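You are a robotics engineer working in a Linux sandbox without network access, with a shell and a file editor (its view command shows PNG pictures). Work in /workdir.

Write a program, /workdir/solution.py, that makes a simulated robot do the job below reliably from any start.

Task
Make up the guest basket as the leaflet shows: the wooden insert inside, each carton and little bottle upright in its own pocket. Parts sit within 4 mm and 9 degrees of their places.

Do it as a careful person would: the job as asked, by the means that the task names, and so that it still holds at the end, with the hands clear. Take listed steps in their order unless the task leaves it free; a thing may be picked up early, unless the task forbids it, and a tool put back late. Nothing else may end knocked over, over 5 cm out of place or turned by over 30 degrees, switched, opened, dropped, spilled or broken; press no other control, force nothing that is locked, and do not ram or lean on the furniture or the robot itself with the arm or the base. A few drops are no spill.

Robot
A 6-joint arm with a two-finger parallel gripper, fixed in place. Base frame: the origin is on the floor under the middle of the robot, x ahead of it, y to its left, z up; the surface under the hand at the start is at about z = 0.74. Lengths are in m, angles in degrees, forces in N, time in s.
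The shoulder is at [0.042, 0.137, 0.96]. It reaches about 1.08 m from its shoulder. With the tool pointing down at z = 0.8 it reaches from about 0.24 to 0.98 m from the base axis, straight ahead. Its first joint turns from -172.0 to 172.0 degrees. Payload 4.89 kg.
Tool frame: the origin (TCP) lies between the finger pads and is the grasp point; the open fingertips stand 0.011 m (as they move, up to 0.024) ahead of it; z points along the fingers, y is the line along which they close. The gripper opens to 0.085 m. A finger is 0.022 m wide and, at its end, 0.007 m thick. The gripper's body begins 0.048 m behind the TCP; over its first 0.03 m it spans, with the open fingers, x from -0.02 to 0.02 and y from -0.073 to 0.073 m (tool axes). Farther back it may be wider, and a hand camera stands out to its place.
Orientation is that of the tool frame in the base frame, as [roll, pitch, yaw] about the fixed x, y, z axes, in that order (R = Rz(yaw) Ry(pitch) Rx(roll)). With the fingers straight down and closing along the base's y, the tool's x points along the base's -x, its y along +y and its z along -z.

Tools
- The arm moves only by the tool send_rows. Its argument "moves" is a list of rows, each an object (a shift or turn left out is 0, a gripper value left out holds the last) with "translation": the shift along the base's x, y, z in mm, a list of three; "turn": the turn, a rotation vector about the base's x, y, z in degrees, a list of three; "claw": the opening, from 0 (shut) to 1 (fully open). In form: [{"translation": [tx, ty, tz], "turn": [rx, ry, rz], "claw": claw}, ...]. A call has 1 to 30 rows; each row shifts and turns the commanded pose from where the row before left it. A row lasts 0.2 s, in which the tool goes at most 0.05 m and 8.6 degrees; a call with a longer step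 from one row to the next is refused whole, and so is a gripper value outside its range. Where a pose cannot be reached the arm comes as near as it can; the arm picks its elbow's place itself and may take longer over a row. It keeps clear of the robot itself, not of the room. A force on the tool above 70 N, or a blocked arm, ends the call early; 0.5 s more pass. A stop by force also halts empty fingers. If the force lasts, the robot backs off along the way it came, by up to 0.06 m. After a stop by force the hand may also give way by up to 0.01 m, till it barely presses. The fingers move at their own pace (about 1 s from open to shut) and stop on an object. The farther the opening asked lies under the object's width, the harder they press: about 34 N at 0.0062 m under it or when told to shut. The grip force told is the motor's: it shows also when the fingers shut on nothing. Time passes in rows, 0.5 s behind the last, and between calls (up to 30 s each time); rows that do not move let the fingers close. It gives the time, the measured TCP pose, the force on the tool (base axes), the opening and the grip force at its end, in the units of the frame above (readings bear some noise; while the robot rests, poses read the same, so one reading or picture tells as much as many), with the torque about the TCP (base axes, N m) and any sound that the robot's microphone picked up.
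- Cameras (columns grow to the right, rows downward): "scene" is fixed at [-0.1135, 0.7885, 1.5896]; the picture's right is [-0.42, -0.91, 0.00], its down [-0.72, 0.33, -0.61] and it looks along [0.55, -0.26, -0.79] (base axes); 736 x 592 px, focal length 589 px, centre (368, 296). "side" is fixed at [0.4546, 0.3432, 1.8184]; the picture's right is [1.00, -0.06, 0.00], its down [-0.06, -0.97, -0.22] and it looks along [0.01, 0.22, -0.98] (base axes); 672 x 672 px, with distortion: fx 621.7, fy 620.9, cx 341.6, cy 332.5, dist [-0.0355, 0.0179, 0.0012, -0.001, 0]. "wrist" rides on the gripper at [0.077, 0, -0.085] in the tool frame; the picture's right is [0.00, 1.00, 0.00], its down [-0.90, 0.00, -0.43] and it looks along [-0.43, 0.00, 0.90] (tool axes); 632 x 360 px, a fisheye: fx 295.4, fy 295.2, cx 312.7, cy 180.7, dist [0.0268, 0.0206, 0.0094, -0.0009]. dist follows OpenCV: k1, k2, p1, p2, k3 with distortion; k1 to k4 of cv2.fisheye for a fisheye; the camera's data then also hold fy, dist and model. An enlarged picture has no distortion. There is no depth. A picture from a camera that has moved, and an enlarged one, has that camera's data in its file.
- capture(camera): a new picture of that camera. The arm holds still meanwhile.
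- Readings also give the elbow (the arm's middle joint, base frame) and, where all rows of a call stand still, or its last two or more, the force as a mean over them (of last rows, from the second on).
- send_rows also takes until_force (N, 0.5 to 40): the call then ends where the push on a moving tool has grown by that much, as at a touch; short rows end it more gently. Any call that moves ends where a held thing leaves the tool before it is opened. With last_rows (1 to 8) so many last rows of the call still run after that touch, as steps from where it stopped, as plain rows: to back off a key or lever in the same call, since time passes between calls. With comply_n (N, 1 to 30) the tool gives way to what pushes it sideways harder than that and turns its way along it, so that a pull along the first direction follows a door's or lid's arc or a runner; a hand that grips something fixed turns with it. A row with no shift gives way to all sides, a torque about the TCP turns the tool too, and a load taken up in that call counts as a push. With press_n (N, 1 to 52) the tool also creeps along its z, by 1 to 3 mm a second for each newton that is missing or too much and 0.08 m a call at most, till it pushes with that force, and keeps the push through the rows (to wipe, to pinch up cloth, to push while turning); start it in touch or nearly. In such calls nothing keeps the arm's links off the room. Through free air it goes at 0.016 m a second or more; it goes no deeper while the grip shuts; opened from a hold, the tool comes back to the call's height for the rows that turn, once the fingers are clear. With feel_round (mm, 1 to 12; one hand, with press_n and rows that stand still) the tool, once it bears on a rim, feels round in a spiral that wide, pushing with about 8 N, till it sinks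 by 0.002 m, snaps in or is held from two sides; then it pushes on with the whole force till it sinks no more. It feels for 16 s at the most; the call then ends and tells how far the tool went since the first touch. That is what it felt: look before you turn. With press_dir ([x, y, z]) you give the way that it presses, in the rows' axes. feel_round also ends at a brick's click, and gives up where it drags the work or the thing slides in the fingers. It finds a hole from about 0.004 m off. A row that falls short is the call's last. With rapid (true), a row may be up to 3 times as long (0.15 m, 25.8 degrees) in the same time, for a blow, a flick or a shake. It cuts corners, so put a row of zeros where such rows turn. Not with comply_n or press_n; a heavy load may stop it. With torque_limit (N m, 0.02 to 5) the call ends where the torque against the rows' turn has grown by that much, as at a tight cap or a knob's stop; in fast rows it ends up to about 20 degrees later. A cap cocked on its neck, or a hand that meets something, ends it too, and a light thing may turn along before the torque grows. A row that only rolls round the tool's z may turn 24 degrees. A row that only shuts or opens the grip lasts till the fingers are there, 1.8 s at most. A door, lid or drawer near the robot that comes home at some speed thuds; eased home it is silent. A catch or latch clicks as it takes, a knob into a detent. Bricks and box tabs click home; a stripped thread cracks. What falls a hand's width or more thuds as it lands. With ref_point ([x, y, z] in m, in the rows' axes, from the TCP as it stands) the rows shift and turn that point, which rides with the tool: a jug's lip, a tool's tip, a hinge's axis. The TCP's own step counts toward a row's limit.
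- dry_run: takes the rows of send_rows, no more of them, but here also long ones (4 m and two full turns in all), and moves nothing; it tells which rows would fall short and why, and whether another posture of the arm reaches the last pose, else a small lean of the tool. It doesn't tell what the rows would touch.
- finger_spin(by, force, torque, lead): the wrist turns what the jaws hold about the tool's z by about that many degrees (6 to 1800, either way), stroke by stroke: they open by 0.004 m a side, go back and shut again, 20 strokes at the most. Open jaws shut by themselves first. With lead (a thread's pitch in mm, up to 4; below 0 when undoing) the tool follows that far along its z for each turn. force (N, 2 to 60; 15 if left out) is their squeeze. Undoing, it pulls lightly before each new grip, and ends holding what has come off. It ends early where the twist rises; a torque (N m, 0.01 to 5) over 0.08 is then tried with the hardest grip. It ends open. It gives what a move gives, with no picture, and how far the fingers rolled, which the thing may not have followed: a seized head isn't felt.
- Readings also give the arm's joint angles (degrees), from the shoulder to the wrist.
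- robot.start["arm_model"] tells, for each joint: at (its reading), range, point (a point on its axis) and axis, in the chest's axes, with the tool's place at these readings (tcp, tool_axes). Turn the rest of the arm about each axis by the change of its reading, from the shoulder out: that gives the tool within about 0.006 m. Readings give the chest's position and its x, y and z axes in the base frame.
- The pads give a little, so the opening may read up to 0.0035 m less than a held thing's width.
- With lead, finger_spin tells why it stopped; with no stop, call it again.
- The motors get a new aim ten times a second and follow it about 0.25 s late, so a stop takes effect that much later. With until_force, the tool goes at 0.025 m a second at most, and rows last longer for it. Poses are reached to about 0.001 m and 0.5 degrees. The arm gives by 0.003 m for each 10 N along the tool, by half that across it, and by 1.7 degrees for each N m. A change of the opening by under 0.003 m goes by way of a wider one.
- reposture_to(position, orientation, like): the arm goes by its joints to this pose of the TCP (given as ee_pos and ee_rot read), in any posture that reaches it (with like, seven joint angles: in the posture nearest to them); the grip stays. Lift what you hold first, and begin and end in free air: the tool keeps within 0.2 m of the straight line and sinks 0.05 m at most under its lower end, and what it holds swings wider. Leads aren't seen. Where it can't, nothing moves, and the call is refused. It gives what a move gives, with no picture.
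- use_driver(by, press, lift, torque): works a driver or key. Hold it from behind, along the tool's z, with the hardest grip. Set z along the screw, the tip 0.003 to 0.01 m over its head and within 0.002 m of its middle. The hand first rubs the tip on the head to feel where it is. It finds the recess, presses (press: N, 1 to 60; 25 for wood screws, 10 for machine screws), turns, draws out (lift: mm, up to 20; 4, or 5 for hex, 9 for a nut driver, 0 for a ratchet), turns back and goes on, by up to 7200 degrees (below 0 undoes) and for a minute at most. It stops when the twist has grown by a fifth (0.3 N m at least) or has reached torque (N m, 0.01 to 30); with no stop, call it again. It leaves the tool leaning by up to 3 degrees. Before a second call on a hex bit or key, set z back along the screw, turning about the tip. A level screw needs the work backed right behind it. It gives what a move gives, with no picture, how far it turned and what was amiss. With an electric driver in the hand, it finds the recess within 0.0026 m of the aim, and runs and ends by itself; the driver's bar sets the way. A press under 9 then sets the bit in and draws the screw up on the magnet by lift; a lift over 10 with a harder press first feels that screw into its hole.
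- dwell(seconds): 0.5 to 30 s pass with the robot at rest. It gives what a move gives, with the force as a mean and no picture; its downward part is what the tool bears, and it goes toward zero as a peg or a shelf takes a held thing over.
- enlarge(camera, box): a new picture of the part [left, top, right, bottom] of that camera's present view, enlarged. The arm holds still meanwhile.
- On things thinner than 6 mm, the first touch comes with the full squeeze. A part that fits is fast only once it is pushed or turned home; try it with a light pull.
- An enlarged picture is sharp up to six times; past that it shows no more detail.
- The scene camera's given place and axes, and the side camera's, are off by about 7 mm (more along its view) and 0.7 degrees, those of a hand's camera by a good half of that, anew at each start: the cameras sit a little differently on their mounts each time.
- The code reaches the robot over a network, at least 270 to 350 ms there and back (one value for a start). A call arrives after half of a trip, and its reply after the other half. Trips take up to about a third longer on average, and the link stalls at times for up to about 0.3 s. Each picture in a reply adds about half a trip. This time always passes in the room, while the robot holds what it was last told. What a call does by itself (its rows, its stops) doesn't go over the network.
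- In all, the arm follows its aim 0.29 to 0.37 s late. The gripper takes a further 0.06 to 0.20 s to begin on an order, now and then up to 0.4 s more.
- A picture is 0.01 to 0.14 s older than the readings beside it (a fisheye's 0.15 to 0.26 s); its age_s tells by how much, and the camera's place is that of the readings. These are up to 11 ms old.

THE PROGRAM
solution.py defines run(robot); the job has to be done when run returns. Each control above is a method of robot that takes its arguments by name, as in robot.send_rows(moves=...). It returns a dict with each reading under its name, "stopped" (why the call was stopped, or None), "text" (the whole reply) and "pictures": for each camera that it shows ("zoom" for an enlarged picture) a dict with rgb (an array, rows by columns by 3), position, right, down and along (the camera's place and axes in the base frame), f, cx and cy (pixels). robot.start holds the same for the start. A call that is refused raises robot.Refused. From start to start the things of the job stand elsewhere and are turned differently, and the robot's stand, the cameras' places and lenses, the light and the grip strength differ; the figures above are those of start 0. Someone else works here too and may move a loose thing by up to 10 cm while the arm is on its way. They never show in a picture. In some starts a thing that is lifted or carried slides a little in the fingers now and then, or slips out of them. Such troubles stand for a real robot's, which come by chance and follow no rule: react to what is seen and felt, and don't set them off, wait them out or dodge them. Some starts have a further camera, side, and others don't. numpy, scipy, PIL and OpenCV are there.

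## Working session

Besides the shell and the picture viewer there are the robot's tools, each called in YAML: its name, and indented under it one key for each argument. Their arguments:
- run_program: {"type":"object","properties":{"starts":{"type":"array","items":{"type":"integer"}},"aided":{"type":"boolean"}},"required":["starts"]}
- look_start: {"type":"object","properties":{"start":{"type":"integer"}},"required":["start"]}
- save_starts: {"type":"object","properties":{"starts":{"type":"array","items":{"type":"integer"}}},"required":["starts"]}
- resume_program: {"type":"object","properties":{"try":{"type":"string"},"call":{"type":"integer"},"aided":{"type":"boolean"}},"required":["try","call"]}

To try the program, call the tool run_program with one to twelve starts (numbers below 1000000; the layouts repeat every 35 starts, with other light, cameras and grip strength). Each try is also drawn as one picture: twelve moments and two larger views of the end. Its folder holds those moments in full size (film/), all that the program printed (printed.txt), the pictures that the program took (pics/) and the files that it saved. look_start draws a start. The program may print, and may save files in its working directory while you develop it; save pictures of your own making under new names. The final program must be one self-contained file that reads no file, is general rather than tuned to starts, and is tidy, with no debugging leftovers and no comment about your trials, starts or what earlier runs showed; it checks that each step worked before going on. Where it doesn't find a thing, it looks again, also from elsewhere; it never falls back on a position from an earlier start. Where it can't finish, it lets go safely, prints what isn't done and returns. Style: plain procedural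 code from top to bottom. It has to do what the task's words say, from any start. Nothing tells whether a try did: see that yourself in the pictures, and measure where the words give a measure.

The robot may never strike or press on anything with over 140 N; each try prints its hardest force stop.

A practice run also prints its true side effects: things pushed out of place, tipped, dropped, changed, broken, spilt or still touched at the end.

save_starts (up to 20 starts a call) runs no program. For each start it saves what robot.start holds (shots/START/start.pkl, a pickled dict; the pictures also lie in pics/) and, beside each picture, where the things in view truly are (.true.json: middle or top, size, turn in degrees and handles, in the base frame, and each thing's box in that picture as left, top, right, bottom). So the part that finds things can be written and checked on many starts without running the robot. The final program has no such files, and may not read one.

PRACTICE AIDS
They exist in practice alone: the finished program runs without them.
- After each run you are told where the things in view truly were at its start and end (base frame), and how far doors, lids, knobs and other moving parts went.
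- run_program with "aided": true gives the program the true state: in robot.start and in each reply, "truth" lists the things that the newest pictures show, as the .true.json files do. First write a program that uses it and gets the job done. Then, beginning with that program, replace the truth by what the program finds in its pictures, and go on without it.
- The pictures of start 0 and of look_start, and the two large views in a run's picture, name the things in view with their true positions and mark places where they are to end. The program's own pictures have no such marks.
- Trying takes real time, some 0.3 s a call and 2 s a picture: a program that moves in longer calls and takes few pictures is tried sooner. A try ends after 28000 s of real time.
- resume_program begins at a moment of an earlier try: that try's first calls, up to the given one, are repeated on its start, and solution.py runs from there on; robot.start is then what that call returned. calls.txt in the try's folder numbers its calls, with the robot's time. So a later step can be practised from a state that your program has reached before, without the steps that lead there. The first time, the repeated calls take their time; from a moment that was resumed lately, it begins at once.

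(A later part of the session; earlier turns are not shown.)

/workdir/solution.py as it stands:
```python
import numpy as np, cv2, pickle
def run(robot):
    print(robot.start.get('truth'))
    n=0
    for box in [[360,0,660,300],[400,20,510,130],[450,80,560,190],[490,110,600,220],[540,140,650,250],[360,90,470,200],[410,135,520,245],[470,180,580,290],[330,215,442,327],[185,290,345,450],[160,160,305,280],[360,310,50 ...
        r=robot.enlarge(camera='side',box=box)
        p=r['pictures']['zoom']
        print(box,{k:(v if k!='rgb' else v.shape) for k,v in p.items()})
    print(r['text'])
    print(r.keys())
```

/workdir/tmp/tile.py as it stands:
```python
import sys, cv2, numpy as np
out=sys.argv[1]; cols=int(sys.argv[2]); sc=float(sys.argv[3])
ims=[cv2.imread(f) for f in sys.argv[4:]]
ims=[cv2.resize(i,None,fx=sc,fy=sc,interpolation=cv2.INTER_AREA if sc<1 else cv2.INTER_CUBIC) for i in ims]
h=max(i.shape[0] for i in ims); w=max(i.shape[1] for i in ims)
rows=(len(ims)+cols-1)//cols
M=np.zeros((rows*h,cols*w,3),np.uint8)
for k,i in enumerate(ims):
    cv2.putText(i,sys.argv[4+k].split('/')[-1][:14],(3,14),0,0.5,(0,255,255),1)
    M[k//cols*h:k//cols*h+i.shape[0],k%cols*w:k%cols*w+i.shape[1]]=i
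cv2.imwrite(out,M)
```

View /workdir/tmp/m_scene_2.jpg

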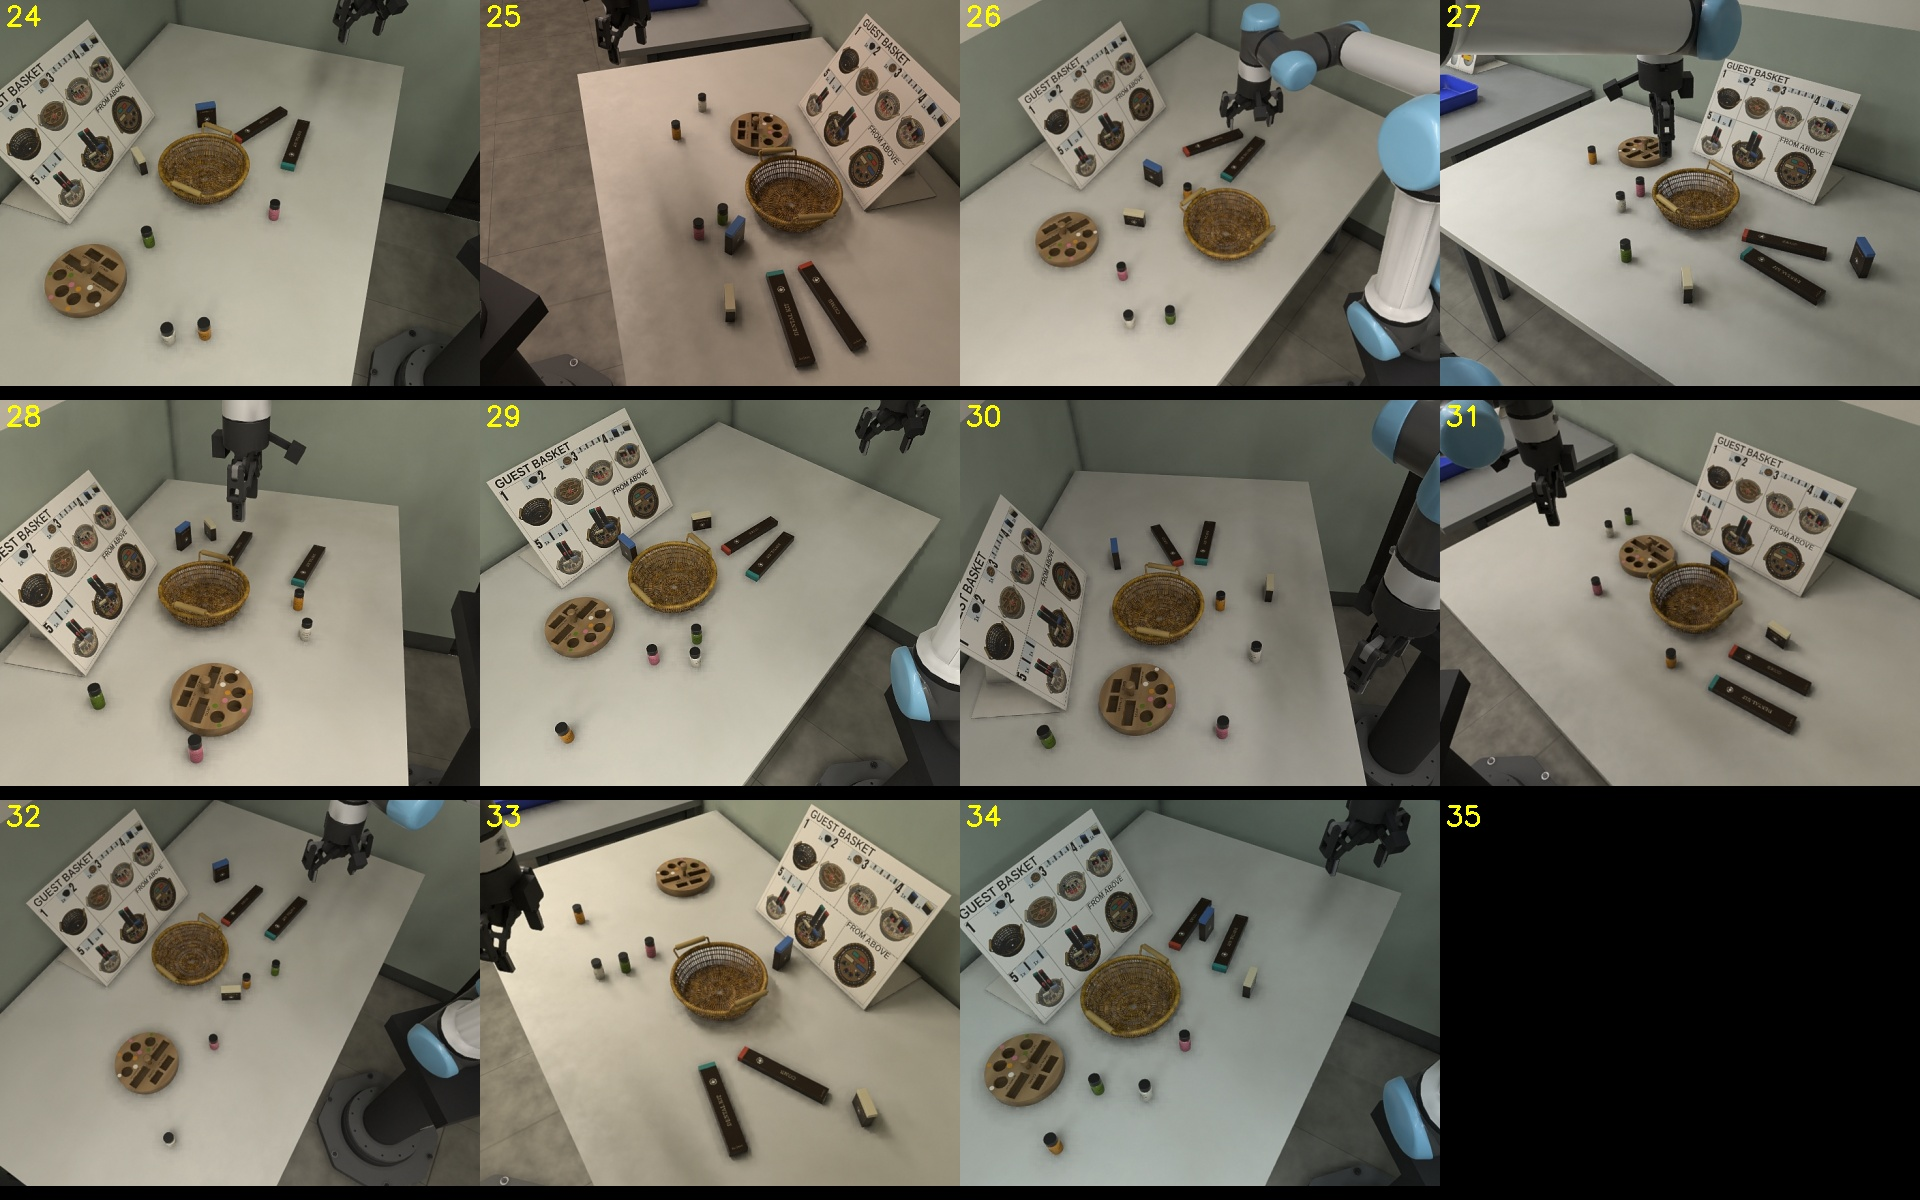

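```bash
cd /workdir; mkdir -p dev; cat > dev/base.py <<'E'
import numpy as np, cv2, pickle, json
from scipy.spatial.transform import Rotation as Rot
np.set_printoptions(precision=4,suppress=True,linewidth=200)
S={}
def pose(R,p):
    T=np.eye(4); T[:3,:3]=R; T[:3,3]=p; return T
def rv(v): return Rot.from_rotvec(np.radians(v)).as_matrix()
def tool(r): return pose(Rot.from_euler('xyz',r['ee_rot'],degrees=True).as_matrix(),r['ee_pos'])
DOWN=np.diag([-1.,1,-1])
def ik(T):
    z=T[:3,2]; W=T[:3,3]-0.242*z-[0.06,0,0.96]
    h=np.hypot(W[0],W[1])
    if h<0.2: return None
    q1=np.arctan2(W[1],W[0])-np.arcsin(0.134/h)
    r=np.array([np.cos(q1),np.sin(q1),0]); l=np.array([-r[1],r[0],0])
    q6=np.arccos(np.clip(z@l,-1,1)); phi=np.arctan2(-z@r,-z[2])
    a,b=W@r-0.1*np.cos(phi),W[2]+0.1*np.sin(phi)
    c=(a*a+b*b-.425**2-.392**2)/(2*.425*.392)
    if abs(c)>1: return None
    q4=np.arccos(c); q2=np.arctan2(a,b)-np.arctan2(.392*np.sin(q4),.425+.392*c)
    x0=-(r*np.cos(phi)-np.array([0,0,1])*np.sin(phi))
    q7=np.arctan2(np.cross(x0,T[:3,0])@z,x0@T[:3,0])
    return np.degrees([q1,q2,q4,q2+q4-phi,q6,q7])
def fk(q):
    q1,q2,q4,q5,q6,q7=np.radians(q); phi=q2+q4-q5
    R=Rot.from_euler('ZYXZ'[:3],[q1,phi,-(q6-np.pi/2)]).as_matrix()@DOWN@rv([0,0,np.degrees(q7)])
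    a=.425*np.sin(q2)+.392*np.sin(q2+q4)+.1*np.cos(phi); b=.425*np.cos(q2)+.392*np.cos(q2+q4)-.1*np.sin(phi)
    W=rv([0,0,q[0]])@[a,.134,b]+[.06,0,.96]
    return pose(R,W+.242*R[:,2])
def note(r):
    if 'ee_pos' in r: S['T']=tool(r); S['r']=r
    if 'truth' in r: S['truth']=r['truth']
    return r
def rows_of(path,claw=None):
    rows=[]
    for A,B in zip(path,path[1:]):
        row={'translation':((B[:3,3]-A[:3,3])*1000).tolist(),'turn':Rot.from_matrix(B[:3,:3]@A[:3,:3].T).as_rotvec(degrees=True).tolist()}
        if claw is not None: row['claw']=claw
        rows.append(row)
    return rows
def line(A,B,step=.04,ang=7):
    v=Rot.from_matrix(B[:3,:3]@A[:3,:3].T).as_rotvec(degrees=True)
    n=int(max(np.linalg.norm(B[:3,3]-A[:3,3])/step,np.linalg.norm(v)/ang))+1
    return [pose(rv(v*k/n)@A[:3,:3],A[:3,3]+(B[:3,3]-A[:3,3])*k/n) for k in range(n+1)]
def arc(A,B):
    qa,qb=ik(A),ik(B)
    n=1
    while True:
        P=[fk(qa+(qb-qa)*k/n) for k in range(n+1)]
        R=rows_of(P)
        if max(np.linalg.norm(r['translation']) for r in R)<45 and max(np.linalg.norm(r['turn']) for r in R)<8: return P
        n+=1
def send(path,claw=None,**kw):
    rows=rows_of(path,claw)
    for i in range(0,len(rows),30):
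        r=note(S['robot'].send_rows(moves=rows[i:i+30],**kw))
        if r['stopped']: print('STOP',r['stopped']); break
    return r
def err(T):
    return (S['T'][:3,3]-T[:3,3])*1000, Rot.from_matrix(S['T'][:3,:3]@T[:3,:3].T).as_rotvec(degrees=True)
def grip(w):
    return note(S['robot'].send_rows(moves=[{'claw':float(w/0.085)}]))
def pixel(p,X):
    d=np.asarray(X)-p['position']; x,y,z=d@p['right'],d@p['down'],d@p['along']
    if p.get('model')=='fisheye':
        r=np.hypot(x,y); t=np.arctan2(r,z); k=p['dist']; td=t*(1+k[0]*t**2+k[1]*t**4+k[2]*t**6+k[3]*t**8)
        x,y=x*td/r,y*td/r
    else: x,y=x/z,y/z
    return np.array([p['f']*x+p['cx'],p.get('fy',p['f'])*y+p['cy']])
def keep(name,r,cam):
    p=dict(r['pictures'][cam]); p['tool']=S['T'].copy(); p['truth']=r.get('truth'); p['opening']=S['r']['opening']
    pickle.dump(p,open(name+'.pkl','wb')); cv2.imwrite(name+'.png',p['rgb'][:,:,::-1]); return p
def zoom(name,cam,p,X,rad):
    u=pixel(p,X); h=rad/np.linalg.norm(np.asarray(X)-p['position'])*p['f']; H,W=p['rgb'].shape[:2]
    box=[int(max(0,u[0]-h*W/H)),int(max(0,u[1]-h)),int(min(W,u[0]+h*W/H)),int(min(H,u[1]+h))]
    r=S['robot'].enlarge(camera=cam,box=box); return keep(name,r,'zoom')
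def cap(name,cam):
    return keep(name,S['robot'].capture(camera=cam),cam)
def thing(n):
    return [t for t in S['all'] if n in t['name']][0]
def begin(robot):
    S['robot']=robot; note(robot.start); t=robot.start.get('truth'); S['all']=t['things'] if isinstance(t,dict) else t
def look_pose(X,dist,az,el):
    """camera at dist from X, seen from azimuth az (direction camera->X), elevation el"""
    Rc=rv([0,0,az])@rv([0,-(90-el)+25.5,0])@DOWN
    along=Rc@np.array([-.43,0,.903]); C=np.asarray(X)-dist*along
    return pose(Rc,C-Rc@np.array([.077,0,-.085]))
E
cat > dev/t1.py <<'E'
def run(robot):
    begin(robot)
    print(robot.start['truth'])
    print(ik(S['T']),robot.start['joint angles'],fk(ik(S['T']))-S['T'])
    ins=np.array(thing('insert')['centre']); ins[2]=0.765
    sc=robot.start['pictures']['scene']; sd=robot.start['pictures']['side']
    k=0
    for az,el,d in [(50,65,.25),(140,65,.25),(-40,65,.25),(50,88,.25),(50,45,.25),(100,55,.22)]:
        T=look_pose(ins,d,az,el); print('goal',ik(T),T[:3,3])
        r=send(arc(S['T'],T)); print(r['text']); print('err',err(T), 'ik',ik(S['T']), list(r['pictures']))
        p=cap(f'w{k}','wrist'); Ti=np.linalg.inv(S['T']); print('cam in tool',Ti@np.r_[p['position'],1],Ti[:3,:3]@p['along'],Ti[:3,:3]@p['right'])
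        zoom(f'z{k}','wrist',p,ins,.085)
        k+=1
    for k,(yaw,w) in enumerate([(65,.085),(155,.085),(155,.03),(65,0)]):
        T=pose(rv([0,0,yaw])@DOWN,[.30,.66,1.0])
        r=send(arc(S['T'],T)); grip(w); print(S['r']['text'])
        zoom(f'g{k}','scene',sc,T[:3,3]+[0,0,.07],.13)
        cap(f'gw{k}','wrist')
E
cat dev/base.py dev/t1.py > solution.py
```

```text
(no output)
```

run_program:
  starts: [0]
  aided: true

```text
start 0: the program crashed; ended at 16 s after 9 calls; force stops 0; side effects: none; picture: runs/005_start0/film.png
truly, at the start (base frame, m): guest basket middle [0.331, 0.509, 0.784], turned 42.0 degrees; wooden insert middle [0.551, 0.697, 0.773], turned 168.0 degrees; guest soap carton middle [0.795, 0.534, 0.766], turned -25.0 degrees; shower cap carton middle [0.801, 0.309, 0.776], turned 144.0 degrees; dental kit carton middle [0.566, 0.417, 0.748], turned 28.0 degrees; comb carton middle [0.671, 0.501, 0.748], turned 16.0 degrees; guest shampoo miniature middle [0.312, 0.728, 0.767], turned 72.0 degrees; guest conditioner miniature middle [0.38, 0.761, 0.767], turned 102.0 degrees; guest bath gel miniature middle [0.177, 0.841, 0.767], turned -32.0 degrees; guest lotion miniature middle [0.218, 0.881, 0.767], turned -39.0 degrees
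truly, at the end (base frame, m): guest basket middle [0.331, 0.509, 0.784], turned 42.0 degrees; wooden insert middle [0.551, 0.697, 0.773], turned 168.0 degrees; guest soap carton middle [0.795, 0.534, 0.766], turned -25.0 degrees; shower cap carton middle [0.801, 0.309, 0.776], turned 144.0 degrees; dental kit carton middle [0.566, 0.417, 0.748], turned 28.0 degrees; comb carton middle [0.671, 0.501, 0.748], turned 16.0 degrees; guest shampoo miniature middle [0.312, 0.728, 0.767], turned 72.0 degrees; guest conditioner miniature middle [0.38, 0.761, 0.767], turned 102.0 degrees; guest bath gel miniature middle [0.177, 0.841, 0.767], turned -32.0 degrees; guest lotion miniature middle [0.218, 0.881, 0.767], turned -39.0 degrees; leaflet middle [0.743, 0.855, 0.873], turned -44.0 degrees
lbow: [0.286, 0.2399, 1.225]
joints allow a turn about the tool's z of: [180.0, -170.0]
chest position: [-0.0, 0.0001, 0.9601]
chest axes: [[1.0, 0.0002, 0.0], [-0.0002, 1.0, 0.0], [0.0, 0.0, 1.0]]
err (array([1.4148, 0.1226, 0.6892]), array([-0.2694, -0.1655,  0.0029])) ik [ 45.6805  51.2657  49.9489 100.639   90.3443  -4.3193] []
cam in tool [ 0.0781  0.0002 -0.0841  1.    ] [-0.4314  0.0007  0.9021] [-0.002   1.     -0.0019]
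goal [ 43.9518  55.7836  41.7031  97.5394  90.4972 -96.0485] [0.5734 0.6782 0.906 ]
clock: 8.3
ee_pos: [0.5717, 0.6778, 0.9046]
ee_rot: [179.8, -0.3, -40.2]
force: [0.2, -1.3, -0.6]
ft_torque: [-0.01, 0.01, 0.01]
opening: 0.0851
grasp_force: 0.2
joint angles: [44.0, 55.7, 0.0, 42.0, 97.5, 90.3, -95.9]
elbow: [0.3088, 0.2465, 1.2007]
joints allow a turn about the tool's z of: [270.0, -80.0]
chest position: [-0.0, 0.0001, 0.9601]
chest axes: [[1.0, 0.0, 0.0], [0.0, 1.0, 0.0], [0.0, 0.0, 1.0]]
err (array([-1.7226, -0.3852, -1.4108]), array([-0.0242,  0.2818, -0.2014])) ik [ 43.963   55.7013  42.0103  97.5431  90.3188 -95.836 ] []
cam in tool [ 0.0764  0.0009 -0.0845  1.    ] [-0.4303 -0.0003  0.9027] [0.0018 1.     0.0012]
goal [47.6368 56.7298 39.8787 96.5878 89.5004 87.6367] [0.5286 0.7158 0.906 ]
clock: 15.0
ee_pos: [0.5296, 0.7154, 0.9077]
ee_rot: [179.8, -0.5, 139.9]
force: [-0.7, 0.1, 0.6]
ft_torque: [0.01, 0.0, 0.05]
opening: 0.0851
grasp_force: 0.0
joint angles: [47.5, 56.6, 0.0, 40.0, 96.7, 89.5, 87.7]
elbow: [0.2922, 0.2678, 1.19]
joints allow a turn about the tool's z of: [80.0, -260.0]
chest position: [-0.0, 0.0001, 0.9601]
chest axes: [[1.0, 0.0, 0.0], [0.0, 1.0, 0.0], [0.0, 0.0, 1.0]]
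err (array([ 1.0226, -0.4148,  1.6892]), array([ 0.1531, -0.1287, -0.1017])) ik [47.5642 56.5653 39.9961 96.7408 89.4923 87.6659] []
cam in tool [ 0.0765 -0.0012 -0.0844  1.    ] [-0.429  -0.      0.9034] [0.0005 1.     0.0002]
goal None [0.5691 0.7186 0.9062]
Traceback (most recent call last):
  File "solution.py", line 97, in run
    r=send(arc(S['T'],T)); print(r['text']); print('err',err(T), 'ik',ik(S['T']), list(r['pictures']))
           ~~~^^^^^^^^^^
  File "solution.py", line 49, in arc
    P=[fk(qa+(qb-qa)*k/n) for k in range(n+1)]
              ~~^~~
TypeError: unsupported operand type(s) for -: 'NoneType' and 'float'
```

```bash
cd /workdir; head -c 3500 runs/005_start0/printed.txt; ls runs/005_start0; cat runs/005_start0/calls.txt | cut -c1-200
```

```text
[{'name': 'guest basket', 'centre': [0.331, 0.509, 0.784], 'size': [0.244, 0.221, 0.089], 'yaw': 42.0, 'tilt': 0, 'foot_top_z': [0.74, 0.829], 'handles': [[0.407, 0.584, 0.821], [0.254, 0.434, 0.821]]}, {'name': 'wooden insert', 'centre': [0.551, 0.697, 0.773], 'size': [0.158, 0.158, 0.066], 'yaw': 168.0, 'tilt': 0, 'foot_top_z': [0.74, 0.806]}, {'name': 'guest soap carton', 'centre': [0.795, 0.534, 0.766], 'size': [0.054, 0.018, 0.052], 'yaw': -25.0, 'tilt': 0, 'foot_top_z': [0.74, 0.792]}, {'name': 'shower cap carton', 'centre': [0.801, 0.309, 0.776], 'size': [0.054, 0.018, 0.072], 'yaw': 144.0, 'tilt': 0, 'foot_top_z': [0.74, 0.812]}, {'name': 'dental kit carton', 'centre': [0.566, 0.417, 0.748], 'size': [0.036, 0.017, 0.192], 'yaw': 28.0, 'tilt': 90, 'foot_top_z': [0.74, 0.757]}, {'name': 'comb carton', 'centre': [0.671, 0.501, 0.748], 'size': [0.031, 0.016, 0.192], 'yaw': 16.0, 'tilt': 90, 'foot_top_z': [0.74, 0.756]}, {'name': 'guest shampoo miniature', 'centre': [0.312, 0.728, 0.767], 'size': [0.024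, 0.024, 0.055], 'yaw': 72.0, 'tilt': 0, 'foot_top_z': [0.74, 0.795]}, {'name': 'guest conditioner miniature', 'centre': [0.38, 0.761, 0.767], 'size': [0.024, 0.024, 0.055], 'yaw': 102.0, 'tilt': 0, 'foot_top_z': [0.74, 0.795]}, {'name': 'guest bath gel miniature', 'centre': [0.177, 0.841, 0.767], 'size': [0.024, 0.024, 0.055], 'yaw': -32.0, 'tilt': 0, 'foot_top_z': [0.74, 0.795]}, {'name': 'guest lotion miniature', 'centre': [0.218, 0.881, 0.767], 'size': [0.024, 0.024, 0.055], 'yaw': -39.0, 'tilt': 0, 'foot_top_z': [0.74, 0.795]}]
[  7.389    9.2304  94.9148 104.1452  90.       7.389 ] [7.4, 9.2, 0.0, 94.9, 104.2, 90.0, 7.4] [[ 0.  0.  0.  0.]
 [ 0.  0. -0. -0.]
 [-0. -0.  0.  0.]
 [ 0.  0.  0.  0.]]
goal [ 45.6546  51.0422  50.4866 101.0303  90.0379  -4.3453] [0.5322 0.6746 0.906 ]
clock: 3.8
ee_pos: [0.5336, 0.6747, 0.9067]
ee_rot: [-179.7, -0.6, -130.0]
force: [0.5, 0.6, -0.2]
ft_torque: [0.02, 0.0, 0.0]
opening: 0.0851
grasp_force: 0.0
joint angles: [45.7, 51.3, 0.0, 49.9, 100.6, 90.3, -4.3]
elbow: [0.286, 0.2399, 1.225]
joints allow a turn about the tool's z of: [180.0, -170.0]
chest position: [-0.0, 0.0001, 0.9601]
chest axes: [[1.0, 0.0002, 0.0], [-0.0002, 1.0, 0.0], [0.0, 0.0, 1.0]]
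err (array([1.4148, 0.1226, 0.6892]), array([-0.2694, -0.1655,  0.0029])) ik [ 45.6805  51.2657  49.9489 100.639   90.3443  -4.3193] []
cam in tool [ 0.0781  0.0002 -0.0841  1.    ] [-0.4314  0.0007  0.9021] [-0.002   1.     -0.0019]
goal [ 43.9518  55.7836  41.7031  97.5394  90.4972 -96.0485] [0.5734 0.6782 0.906 ]
clock: 8.3
ee_pos: [0.5717, 0.6778, 0.9046]
ee_rot: [179.8, -0.3, -40.2]
force: [0.2, -1.3, -0.6]
ft_torque: [-0.01, 0.01, 0.01]
opening: 0.0851
grasp_force: 0.2
joint angles: [44.0, 55.7, 0.0, 42.0, 97.5, 90.3, -95.9]
elbow: [0.3088, 0.2465, 1.2007]
joints allow a turn about the tool's z of: [270.0, -80.0]
chest position: [-0.0, 0.0001, 0.9601]
chest axes: [[1.0, 0.0, 0.0], [0.0, 1.0, 0.0], [0.0, 0.0, 1.0]]
err (array([-1.7226, -0.3852, -1.4108]), array([-0.0242,  0.2818, -0.2014])) ik [ 43.963   55.7013  42.0103  97.5431  90.3188 -95.836 ] []
cam in tool [ 0.0764  0.0009 -0.0845  1.    ] [-0.4303 -0.0003  0.9027] [0.0018 1.     0.0012]
goal [47.6368 56.7298 39.8787 96.5878 89.5004 87.6367] [0.5286 0.7158 0.906 ]
clock: 15.0
ee_pos: [0.5296, 0.7154, 0.9077]
ee_rot: [179.8, -0.5, 139.9]
force: [-0.7, 0.1, 0.6]
ft_torque: [0.01, 0.0, 0.05]
opening: 0.0851
grasp_force: 0.0
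joint angles: [47.5, 56.6, 0.0, 40.0, 96.7, 89.5, 87.7]
elbow: [0calls.txt
film
film.png
pics
printed.txt
solution.py
w0.pkl
w0.png
w1.pkl
w1.png
w2.pkl
w2.png
z0.pkl
z0.png
z1.pkl
z1.png
z2.pkl
z2.png
1 3.8 s send_rows
2 4.2 s capture
3 4.7 s enlarge
4 8.3 s send_rows
5 8.7 s capture
6 9.2 s enlarge
7 15.0 s send_rows
8 15.3 s capture
9 15.9 s enlarge
```

```bash
cd /workdir; cat > dev/t1.py <<'E'
def run(robot):
    begin(robot)
    ins=np.array(thing('insert')['centre']); ins[2]=0.765
    sc=robot.start['pictures']['scene']; sd=robot.start['pictures']['side']
    k=0
    C=S['T'].copy()
    for az,el,d in [(50,65,.25),(140,65,.25),(-40,65,.25),(50,80,.25),(50,45,.25),(100,55,.22)]:
        T=look_pose(ins,d,az,el); print('goal',ik(T),T[:3,3])
        r=send(arc(C,T)); C=T; print('err',err(T))
        note(robot.dwell(seconds=1)); print(' dwell',err(T))
        r=send([C,C,C]); print(' zero rows',err(T))
        if k<3:
          for d_ in ([.0005,0,0],[.0005,0,0],[-.001,0,0],[0,.001,0],[0,-.001,0]):
            C2=C.copy(); C2[:3,3]+=d_; send([C,C2]); C=C2; print('   step',d_,err(C))
        p=cap(f'w{k}','wrist'); Ti=np.linalg.inv(S['T']); print('cam in tool',Ti@np.r_[p['position'],1],Ti[:3,:3]@p['along'],Ti[:3,:3]@p['right'])
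        zoom(f'z{k}','wrist',p,ins,.085)
        k+=1
    for k,(yaw,w) in enumerate([(65,.085),(155,.085),(155,.03),(65,0)]):
        T=pose(rv([0,0,yaw])@DOWN,[.30,.66,1.0])
        r=send(arc(C,T)); C=T; grip(w); print(err(T),S['r']['opening'],S['r']['grasp_force'],S['r']['clock'])
        zoom(f'g{k}','scene',sc,T[:3,3]+[0,0,.07],.13)
        cap(f'gw{k}','wrist')
    print(robot.capture(camera='scene')['truth'][-1])
E
cat dev/base.py dev/t1.py > solution.py
```

```text
(no output)
```

run_program:
  starts: [0]
  aided: true

```text
start 0: the program crashed; ended at 43 s after 30 calls; force stops 0; side effects: none; picture: runs/006_start0/film.png
truly, at the start (base frame, m): guest basket middle [0.331, 0.509, 0.784], turned 42.0 degrees; wooden insert middle [0.551, 0.697, 0.773], turned 168.0 degrees; guest soap carton middle [0.795, 0.534, 0.766], turned -25.0 degrees; shower cap carton middle [0.801, 0.309, 0.776], turned 144.0 degrees; dental kit carton middle [0.566, 0.417, 0.748], turned 28.0 degrees; comb carton middle [0.671, 0.501, 0.748], turned 16.0 degrees; guest shampoo miniature middle [0.312, 0.728, 0.767], turned 72.0 degrees; guest conditioner miniature middle [0.38, 0.761, 0.767], turned 102.0 degrees; guest bath gel miniature middle [0.177, 0.841, 0.767], turned -32.0 degrees; guest lotion miniature middle [0.218, 0.881, 0.767], turned -39.0 degrees
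truly, at the end (base frame, m): guest basket middle [0.331, 0.509, 0.784], turned 42.0 degrees; wooden insert middle [0.551, 0.697, 0.773], turned 168.0 degrees; guest soap carton middle [0.795, 0.534, 0.766], turned -25.0 degrees; shower cap carton middle [0.801, 0.309, 0.776], turned 144.0 degrees; dental kit carton middle [0.566, 0.417, 0.748], turned 28.0 degrees; comb carton middle [0.671, 0.501, 0.748], turned 16.0 degrees; guest shampoo miniature middle [0.312, 0.728, 0.767], turned 72.0 degrees; guest conditioner miniature middle [0.38, 0.761, 0.767], turned 102.0 degrees; guest bath gel miniature middle [0.177, 0.841, 0.767], turned -32.0 degrees; guest lotion miniature middle [0.218, 0.881, 0.767], turned -39.0 degrees; leaflet middle [0.743, 0.855, 0.873], turned -44.0 degrees
]), array([-0.2052, -0.0887, -0.0981]))
cam in tool [ 0.0781  0.0004 -0.0847  1.    ] [-0.4312  0.0002  0.9023] [-0.0002  1.     -0.0003]
goal [ 43.9518  55.7836  41.7031  97.5394  90.4972 -96.0485] [0.5734 0.6782 0.906 ]
err (array([ 0.8774, -1.0852, -0.2108]), array([-0.0766,  0.0643, -0.0009]))
 dwell (array([ 0.8774, -1.0852, -0.1108]), array([-0.0765,  0.0643, -0.1009]))
 zero rows (array([ 0.8774, -1.0852, -0.1108]), array([-0.0765,  0.0643, -0.1009]))
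   step [0.0005, 0, 0] (array([ 0.6774, -0.1852, -0.3108]), array([-0.0765,  0.0643, -0.1009]))
   step [0.0005, 0, 0] (array([ 0.2774, -0.1852, -0.2108]), array([-0.0765,  0.0643, -0.1009]))
   step [-0.001, 0, 0] (array([ 0.3774,  0.1148, -0.3108]), array([-0.0765,  0.0643, -0.1009]))
   step [0, 0.001, 0] (array([-0.5226, -0.1852, -0.1108]), array([-0.0765,  0.0643, -0.1009]))
   step [0, -0.001, 0] (array([-0.5226,  0.8148, -0.1108]), array([-0.0765,  0.0643, -0.1009]))
cam in tool [ 0.0767  0.0014 -0.0845  1.    ] [-0.4307 -0.0016  0.9025] [-0.0017  1.      0.0011]
goal [47.6368 56.7298 39.8787 96.5878 89.5004 87.6367] [0.5286 0.7158 0.906 ]
err (array([ 0.2226,  0.0852, -0.5108]), array([ 0.0644,  0.0765, -0.2   ]))
 dwell (array([ 0.1226,  0.0852, -0.5108]), array([ 0.0643,  0.0765, -0.1   ]))
 zero rows (array([ 0.1226,  0.0852, -0.5108]), array([ 0.0643,  0.0765, -0.1   ]))
   step [0.0005, 0, 0] (array([-0.3774,  0.0852, -0.5108]), array([ 0.0643,  0.0765, -0.1   ]))
   step [0.0005, 0, 0] (array([ 0.1226, -0.4148, -0.2108]), array([ 0.0643,  0.0765, -0.1   ]))
   step [-0.001, 0, 0] (array([ 0.3226, -0.0148, -0.1108]), array([ 0.0643,  0.0765, -0.1   ]))
   step [0, 0.001, 0] (array([ 0.7226, -0.2148, -0.6108]), array([ 0.0643,  0.0765, -0.1   ]))
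   step [0, -0.001, 0] (array([ 0.0226,  0.1852, -0.2108]), array([ 0.0643,  0.0765, -0.1   ]))
cam in tool [ 0.0767 -0.0012 -0.0845  1.    ] [-0.4303  0.0008  0.9026] [ 0.0002  1.     -0.0009]
goal None [0.5563 0.7033 0.9088]
Traceback (most recent call last):
  File "solution.py", line 96, in run
    r=send(arc(C,T)); C=T; print('err',err(T))
           ~~~^^^^^
  File "solution.py", line 49, in arc
    P=[fk(qa+(qb-qa)*k/n) for k in range(n+1)]
              ~~^~~
TypeError: unsupported operand type(s) for -: 'NoneType' and 'float'
```

```bash
cd /workdir; python3 - <<'E'
s=open('dev/t1.py').read()
s=s.replace("(50,80,.25),(50,45,.25),(100,55,.22)]","(50,72,.22),(50,45,.25),(100,55,.22),(0,55,.22),(-90,70,.22),(190,70,.22)]")
s=s.replace("        r=send(arc(C,T)); C=T; print('err',err(T))","        if ik(T) is None: continue\n        r=send(arc(C,T)); C=T; print('err',err(T))")
s=s.replace("if k<3:","if k<0:").replace("        note(robot.dwell(seconds=1)); print(' dwell',err(T))\n","")
open('dev/t1.py','w').write(s)
E
cat dev/base.py dev/t1.py > solution.py
```

```text
(no output)
```

run_program:
  starts: [0]
  aided: true

```text
start 0: the program ran to its end; ended at 82 s after 54 calls; force stops 0; side effects: none; picture: runs/007_start0/film.png
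truly, at the start (base frame, m): guest basket middle [0.331, 0.509, 0.784], turned 42.0 degrees; wooden insert middle [0.551, 0.697, 0.773], turned 168.0 degrees; guest soap carton middle [0.795, 0.534, 0.766], turned -25.0 degrees; shower cap carton middle [0.801, 0.309, 0.776], turned 144.0 degrees; dental kit carton middle [0.566, 0.417, 0.748], turned 28.0 degrees; comb carton middle [0.671, 0.501, 0.748], turned 16.0 degrees; guest shampoo miniature middle [0.312, 0.728, 0.767], turned 72.0 degrees; guest conditioner miniature middle [0.38, 0.761, 0.767], turned 102.0 degrees; guest bath gel miniature middle [0.177, 0.841, 0.767], turned -32.0 degrees; guest lotion miniature middle [0.218, 0.881, 0.767], turned -39.0 degrees
truly, at the end (base frame, m): guest basket middle [0.331, 0.509, 0.784], turned 42.0 degrees; wooden insert middle [0.551, 0.697, 0.773], turned 168.0 degrees; guest soap carton middle [0.795, 0.534, 0.766], turned -25.0 degrees; shower cap carton middle [0.801, 0.309, 0.776], turned 144.0 degrees; dental kit carton middle [0.566, 0.417, 0.748], turned 28.0 degrees; comb carton middle [0.671, 0.501, 0.748], turned 16.0 degrees; guest shampoo miniature middle [0.312, 0.728, 0.767], turned 72.0 degrees; guest conditioner miniature middle [0.38, 0.761, 0.767], turned 102.0 degrees; guest bath gel miniature middle [0.177, 0.841, 0.767], turned -32.0 degrees; guest lotion miniature middle [0.218, 0.881, 0.767], turned -39.0 degrees
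5187 28.9047 84.942  90.5302 -4.031 ] [0.5493 0.695  0.88  ]
err (array([ 0.4801, -0.8977,  0.4151]), array([ 0.0765, -0.0644, -0.2   ]))
 zero rows (array([ 0.3801, -0.6977,  0.5151]), array([ 0.1529, -0.129 , -0.3   ]))
cam in tool [ 0.0776  0.0006 -0.0844  1.    ] [-0.4304  0.0001  0.9025] [-0.0019  1.     -0.001 ]
goal [ 44.8344  37.8185  85.1602 142.4055  88.2778  -4.8708] [0.5023 0.639  0.8875]
err (array([-0.0192, -0.2845, -1.4957]), array([ 0.1979,  0.0798, -0.1331]))
 zero rows (array([-0.2192, -0.1845, -1.3957]), array([-0.0315,  0.2731, -0.1336]))
cam in tool [ 0.0779  0.0004 -0.0846  1.    ] [-0.432  -0.0005  0.9019] [-0.0008  1.      0.0003]
goal [ 41.3421  49.1364  60.8298 114.9409  81.8964 -58.3053] [0.5573 0.6614 0.8742]
err (array([-0.2718, -1.6308, -0.2964]), array([0.0814, 0.1145, 0.0166]))
 zero rows (array([-0.3718, -1.4308, -0.2964]), array([ 0.18  ,  0.1317, -0.0833]))
cam in tool [ 0.0777  0.0011 -0.0845  1.    ] [-0.4312 -0.0016  0.9023] [-0.0015  1.0001  0.001 ]
goal [ 49.7251  50.8324  57.9639 114.9705  97.2341  49.3344] [0.5149 0.697  0.8742]
err (array([ 0.2179, -0.4   ,  0.0036]), array([ 0.197 , -0.1005, -0.2668]))
 zero rows (array([ 0.2179, -0.4   ,  0.1036]), array([ 0.1971, -0.1003, -0.1668]))
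cam in tool [ 0.0778 -0.0008 -0.0847  1.    ] [-0.4307  0.001   0.9025] [-0.0005  1.     -0.0013]
goal [ 44.9964  54.7977  48.6376 107.3302  86.1137 135.1286] [0.551  0.7036 0.8798]
err (array([ 0.3   ,  0.2749, -2.0236]), array([-0.0997,  0.1993, -0.181 ]))
 zero rows (array([ 0.4   ,  0.0749, -1.7236]), array([0.    , 0.0995, 0.0096]))
cam in tool [ 0.0759 -0.001  -0.0845  1.    ] [-0.4302 -0.0005  0.9027] [-0.0005  1.      0.0004]
goal [  46.4641   55.1724   48.0604  107.6609   93.2655 -143.6622] [0.5575 0.6982 0.8798]
err (array([ 0.5755, -1.3504,  0.6764]), array([-0. , -0. , -0.3]))
 zero rows (array([ 0.6755, -1.3504,  0.7764]), array([ 0.0981,  0.017 , -0.2904]))
cam in tool [ 0.076   0.0005 -0.0845  1.    ] [-0.4297 -0.0004  0.903 ] [-0.0005  0.9999  0.0002]
(array([ 1.1, -0.2, -1.2]), array([-0.0423, -0.0906,  0.    ])) 0.0851 0.1 63.9
(array([ 1.1, -1.2,  0.4]), array([ 0.0424,  0.0906, -0.2   ])) 0.0851 0.1 69.4
(array([ 1.1, -1.2,  0.4]), array([ 0.0424,  0.0906, -0.2   ])) 0.0301 0.1 73.6
(array([ 1.4, -0.8,  0.1]), array([ 0.0481, -0.133 , -0.2001])) 0.0001 27.2 79.5
{'name': 'guest lotion miniature', 'centre': [0.218, 0.881, 0.767], 'size': [0.024, 0.024, 0.055], 'yaw': -39.0, 'tilt': 0, 'foot_top_z': [0.74, 0.795]}
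```

```bash
cd /workdir; cd runs/007_start0; ls; python3 /workdir/tmp/tile.py /workdir/tmp/a.jpg 2 1.2 g0.png g1.png g2.png g3.png; python3 /workdir/tmp/tile.py /workdir/tmp/b.jpg 3 1 w0.png z0.png z1.png z3.png z4.png z5.png gw0.png gw2.png gw3.png
```

```text
calls.txt
film
film.png
g0.pkl
g0.png
g1.pkl
g1.png
g2.pkl
g2.png
g3.pkl
g3.png
gw0.pkl
gw0.png
gw1.pkl
gw1.png
gw2.pkl
gw2.png
gw3.pkl
gw3.png
pics
printed.txt
solution.py
w0.pkl
w0.png
w1.pkl
w1.png
w2.pkl
w2.png
w3.pkl
w3.png
w4.pkl
w4.png
w5.pkl
w5.png
w6.pkl
w6.png
w7.pkl
w7.png
w8.pkl
w8.png
z0.pkl
z0.png
z1.pkl
z1.png
z2.pkl
z2.png
z3.pkl
z3.png
z4.pkl
z4.png
z5.pkl
z5.png
z6.pkl
z6.png
z7.pkl
z7.png
z8.pkl
z8.png
```

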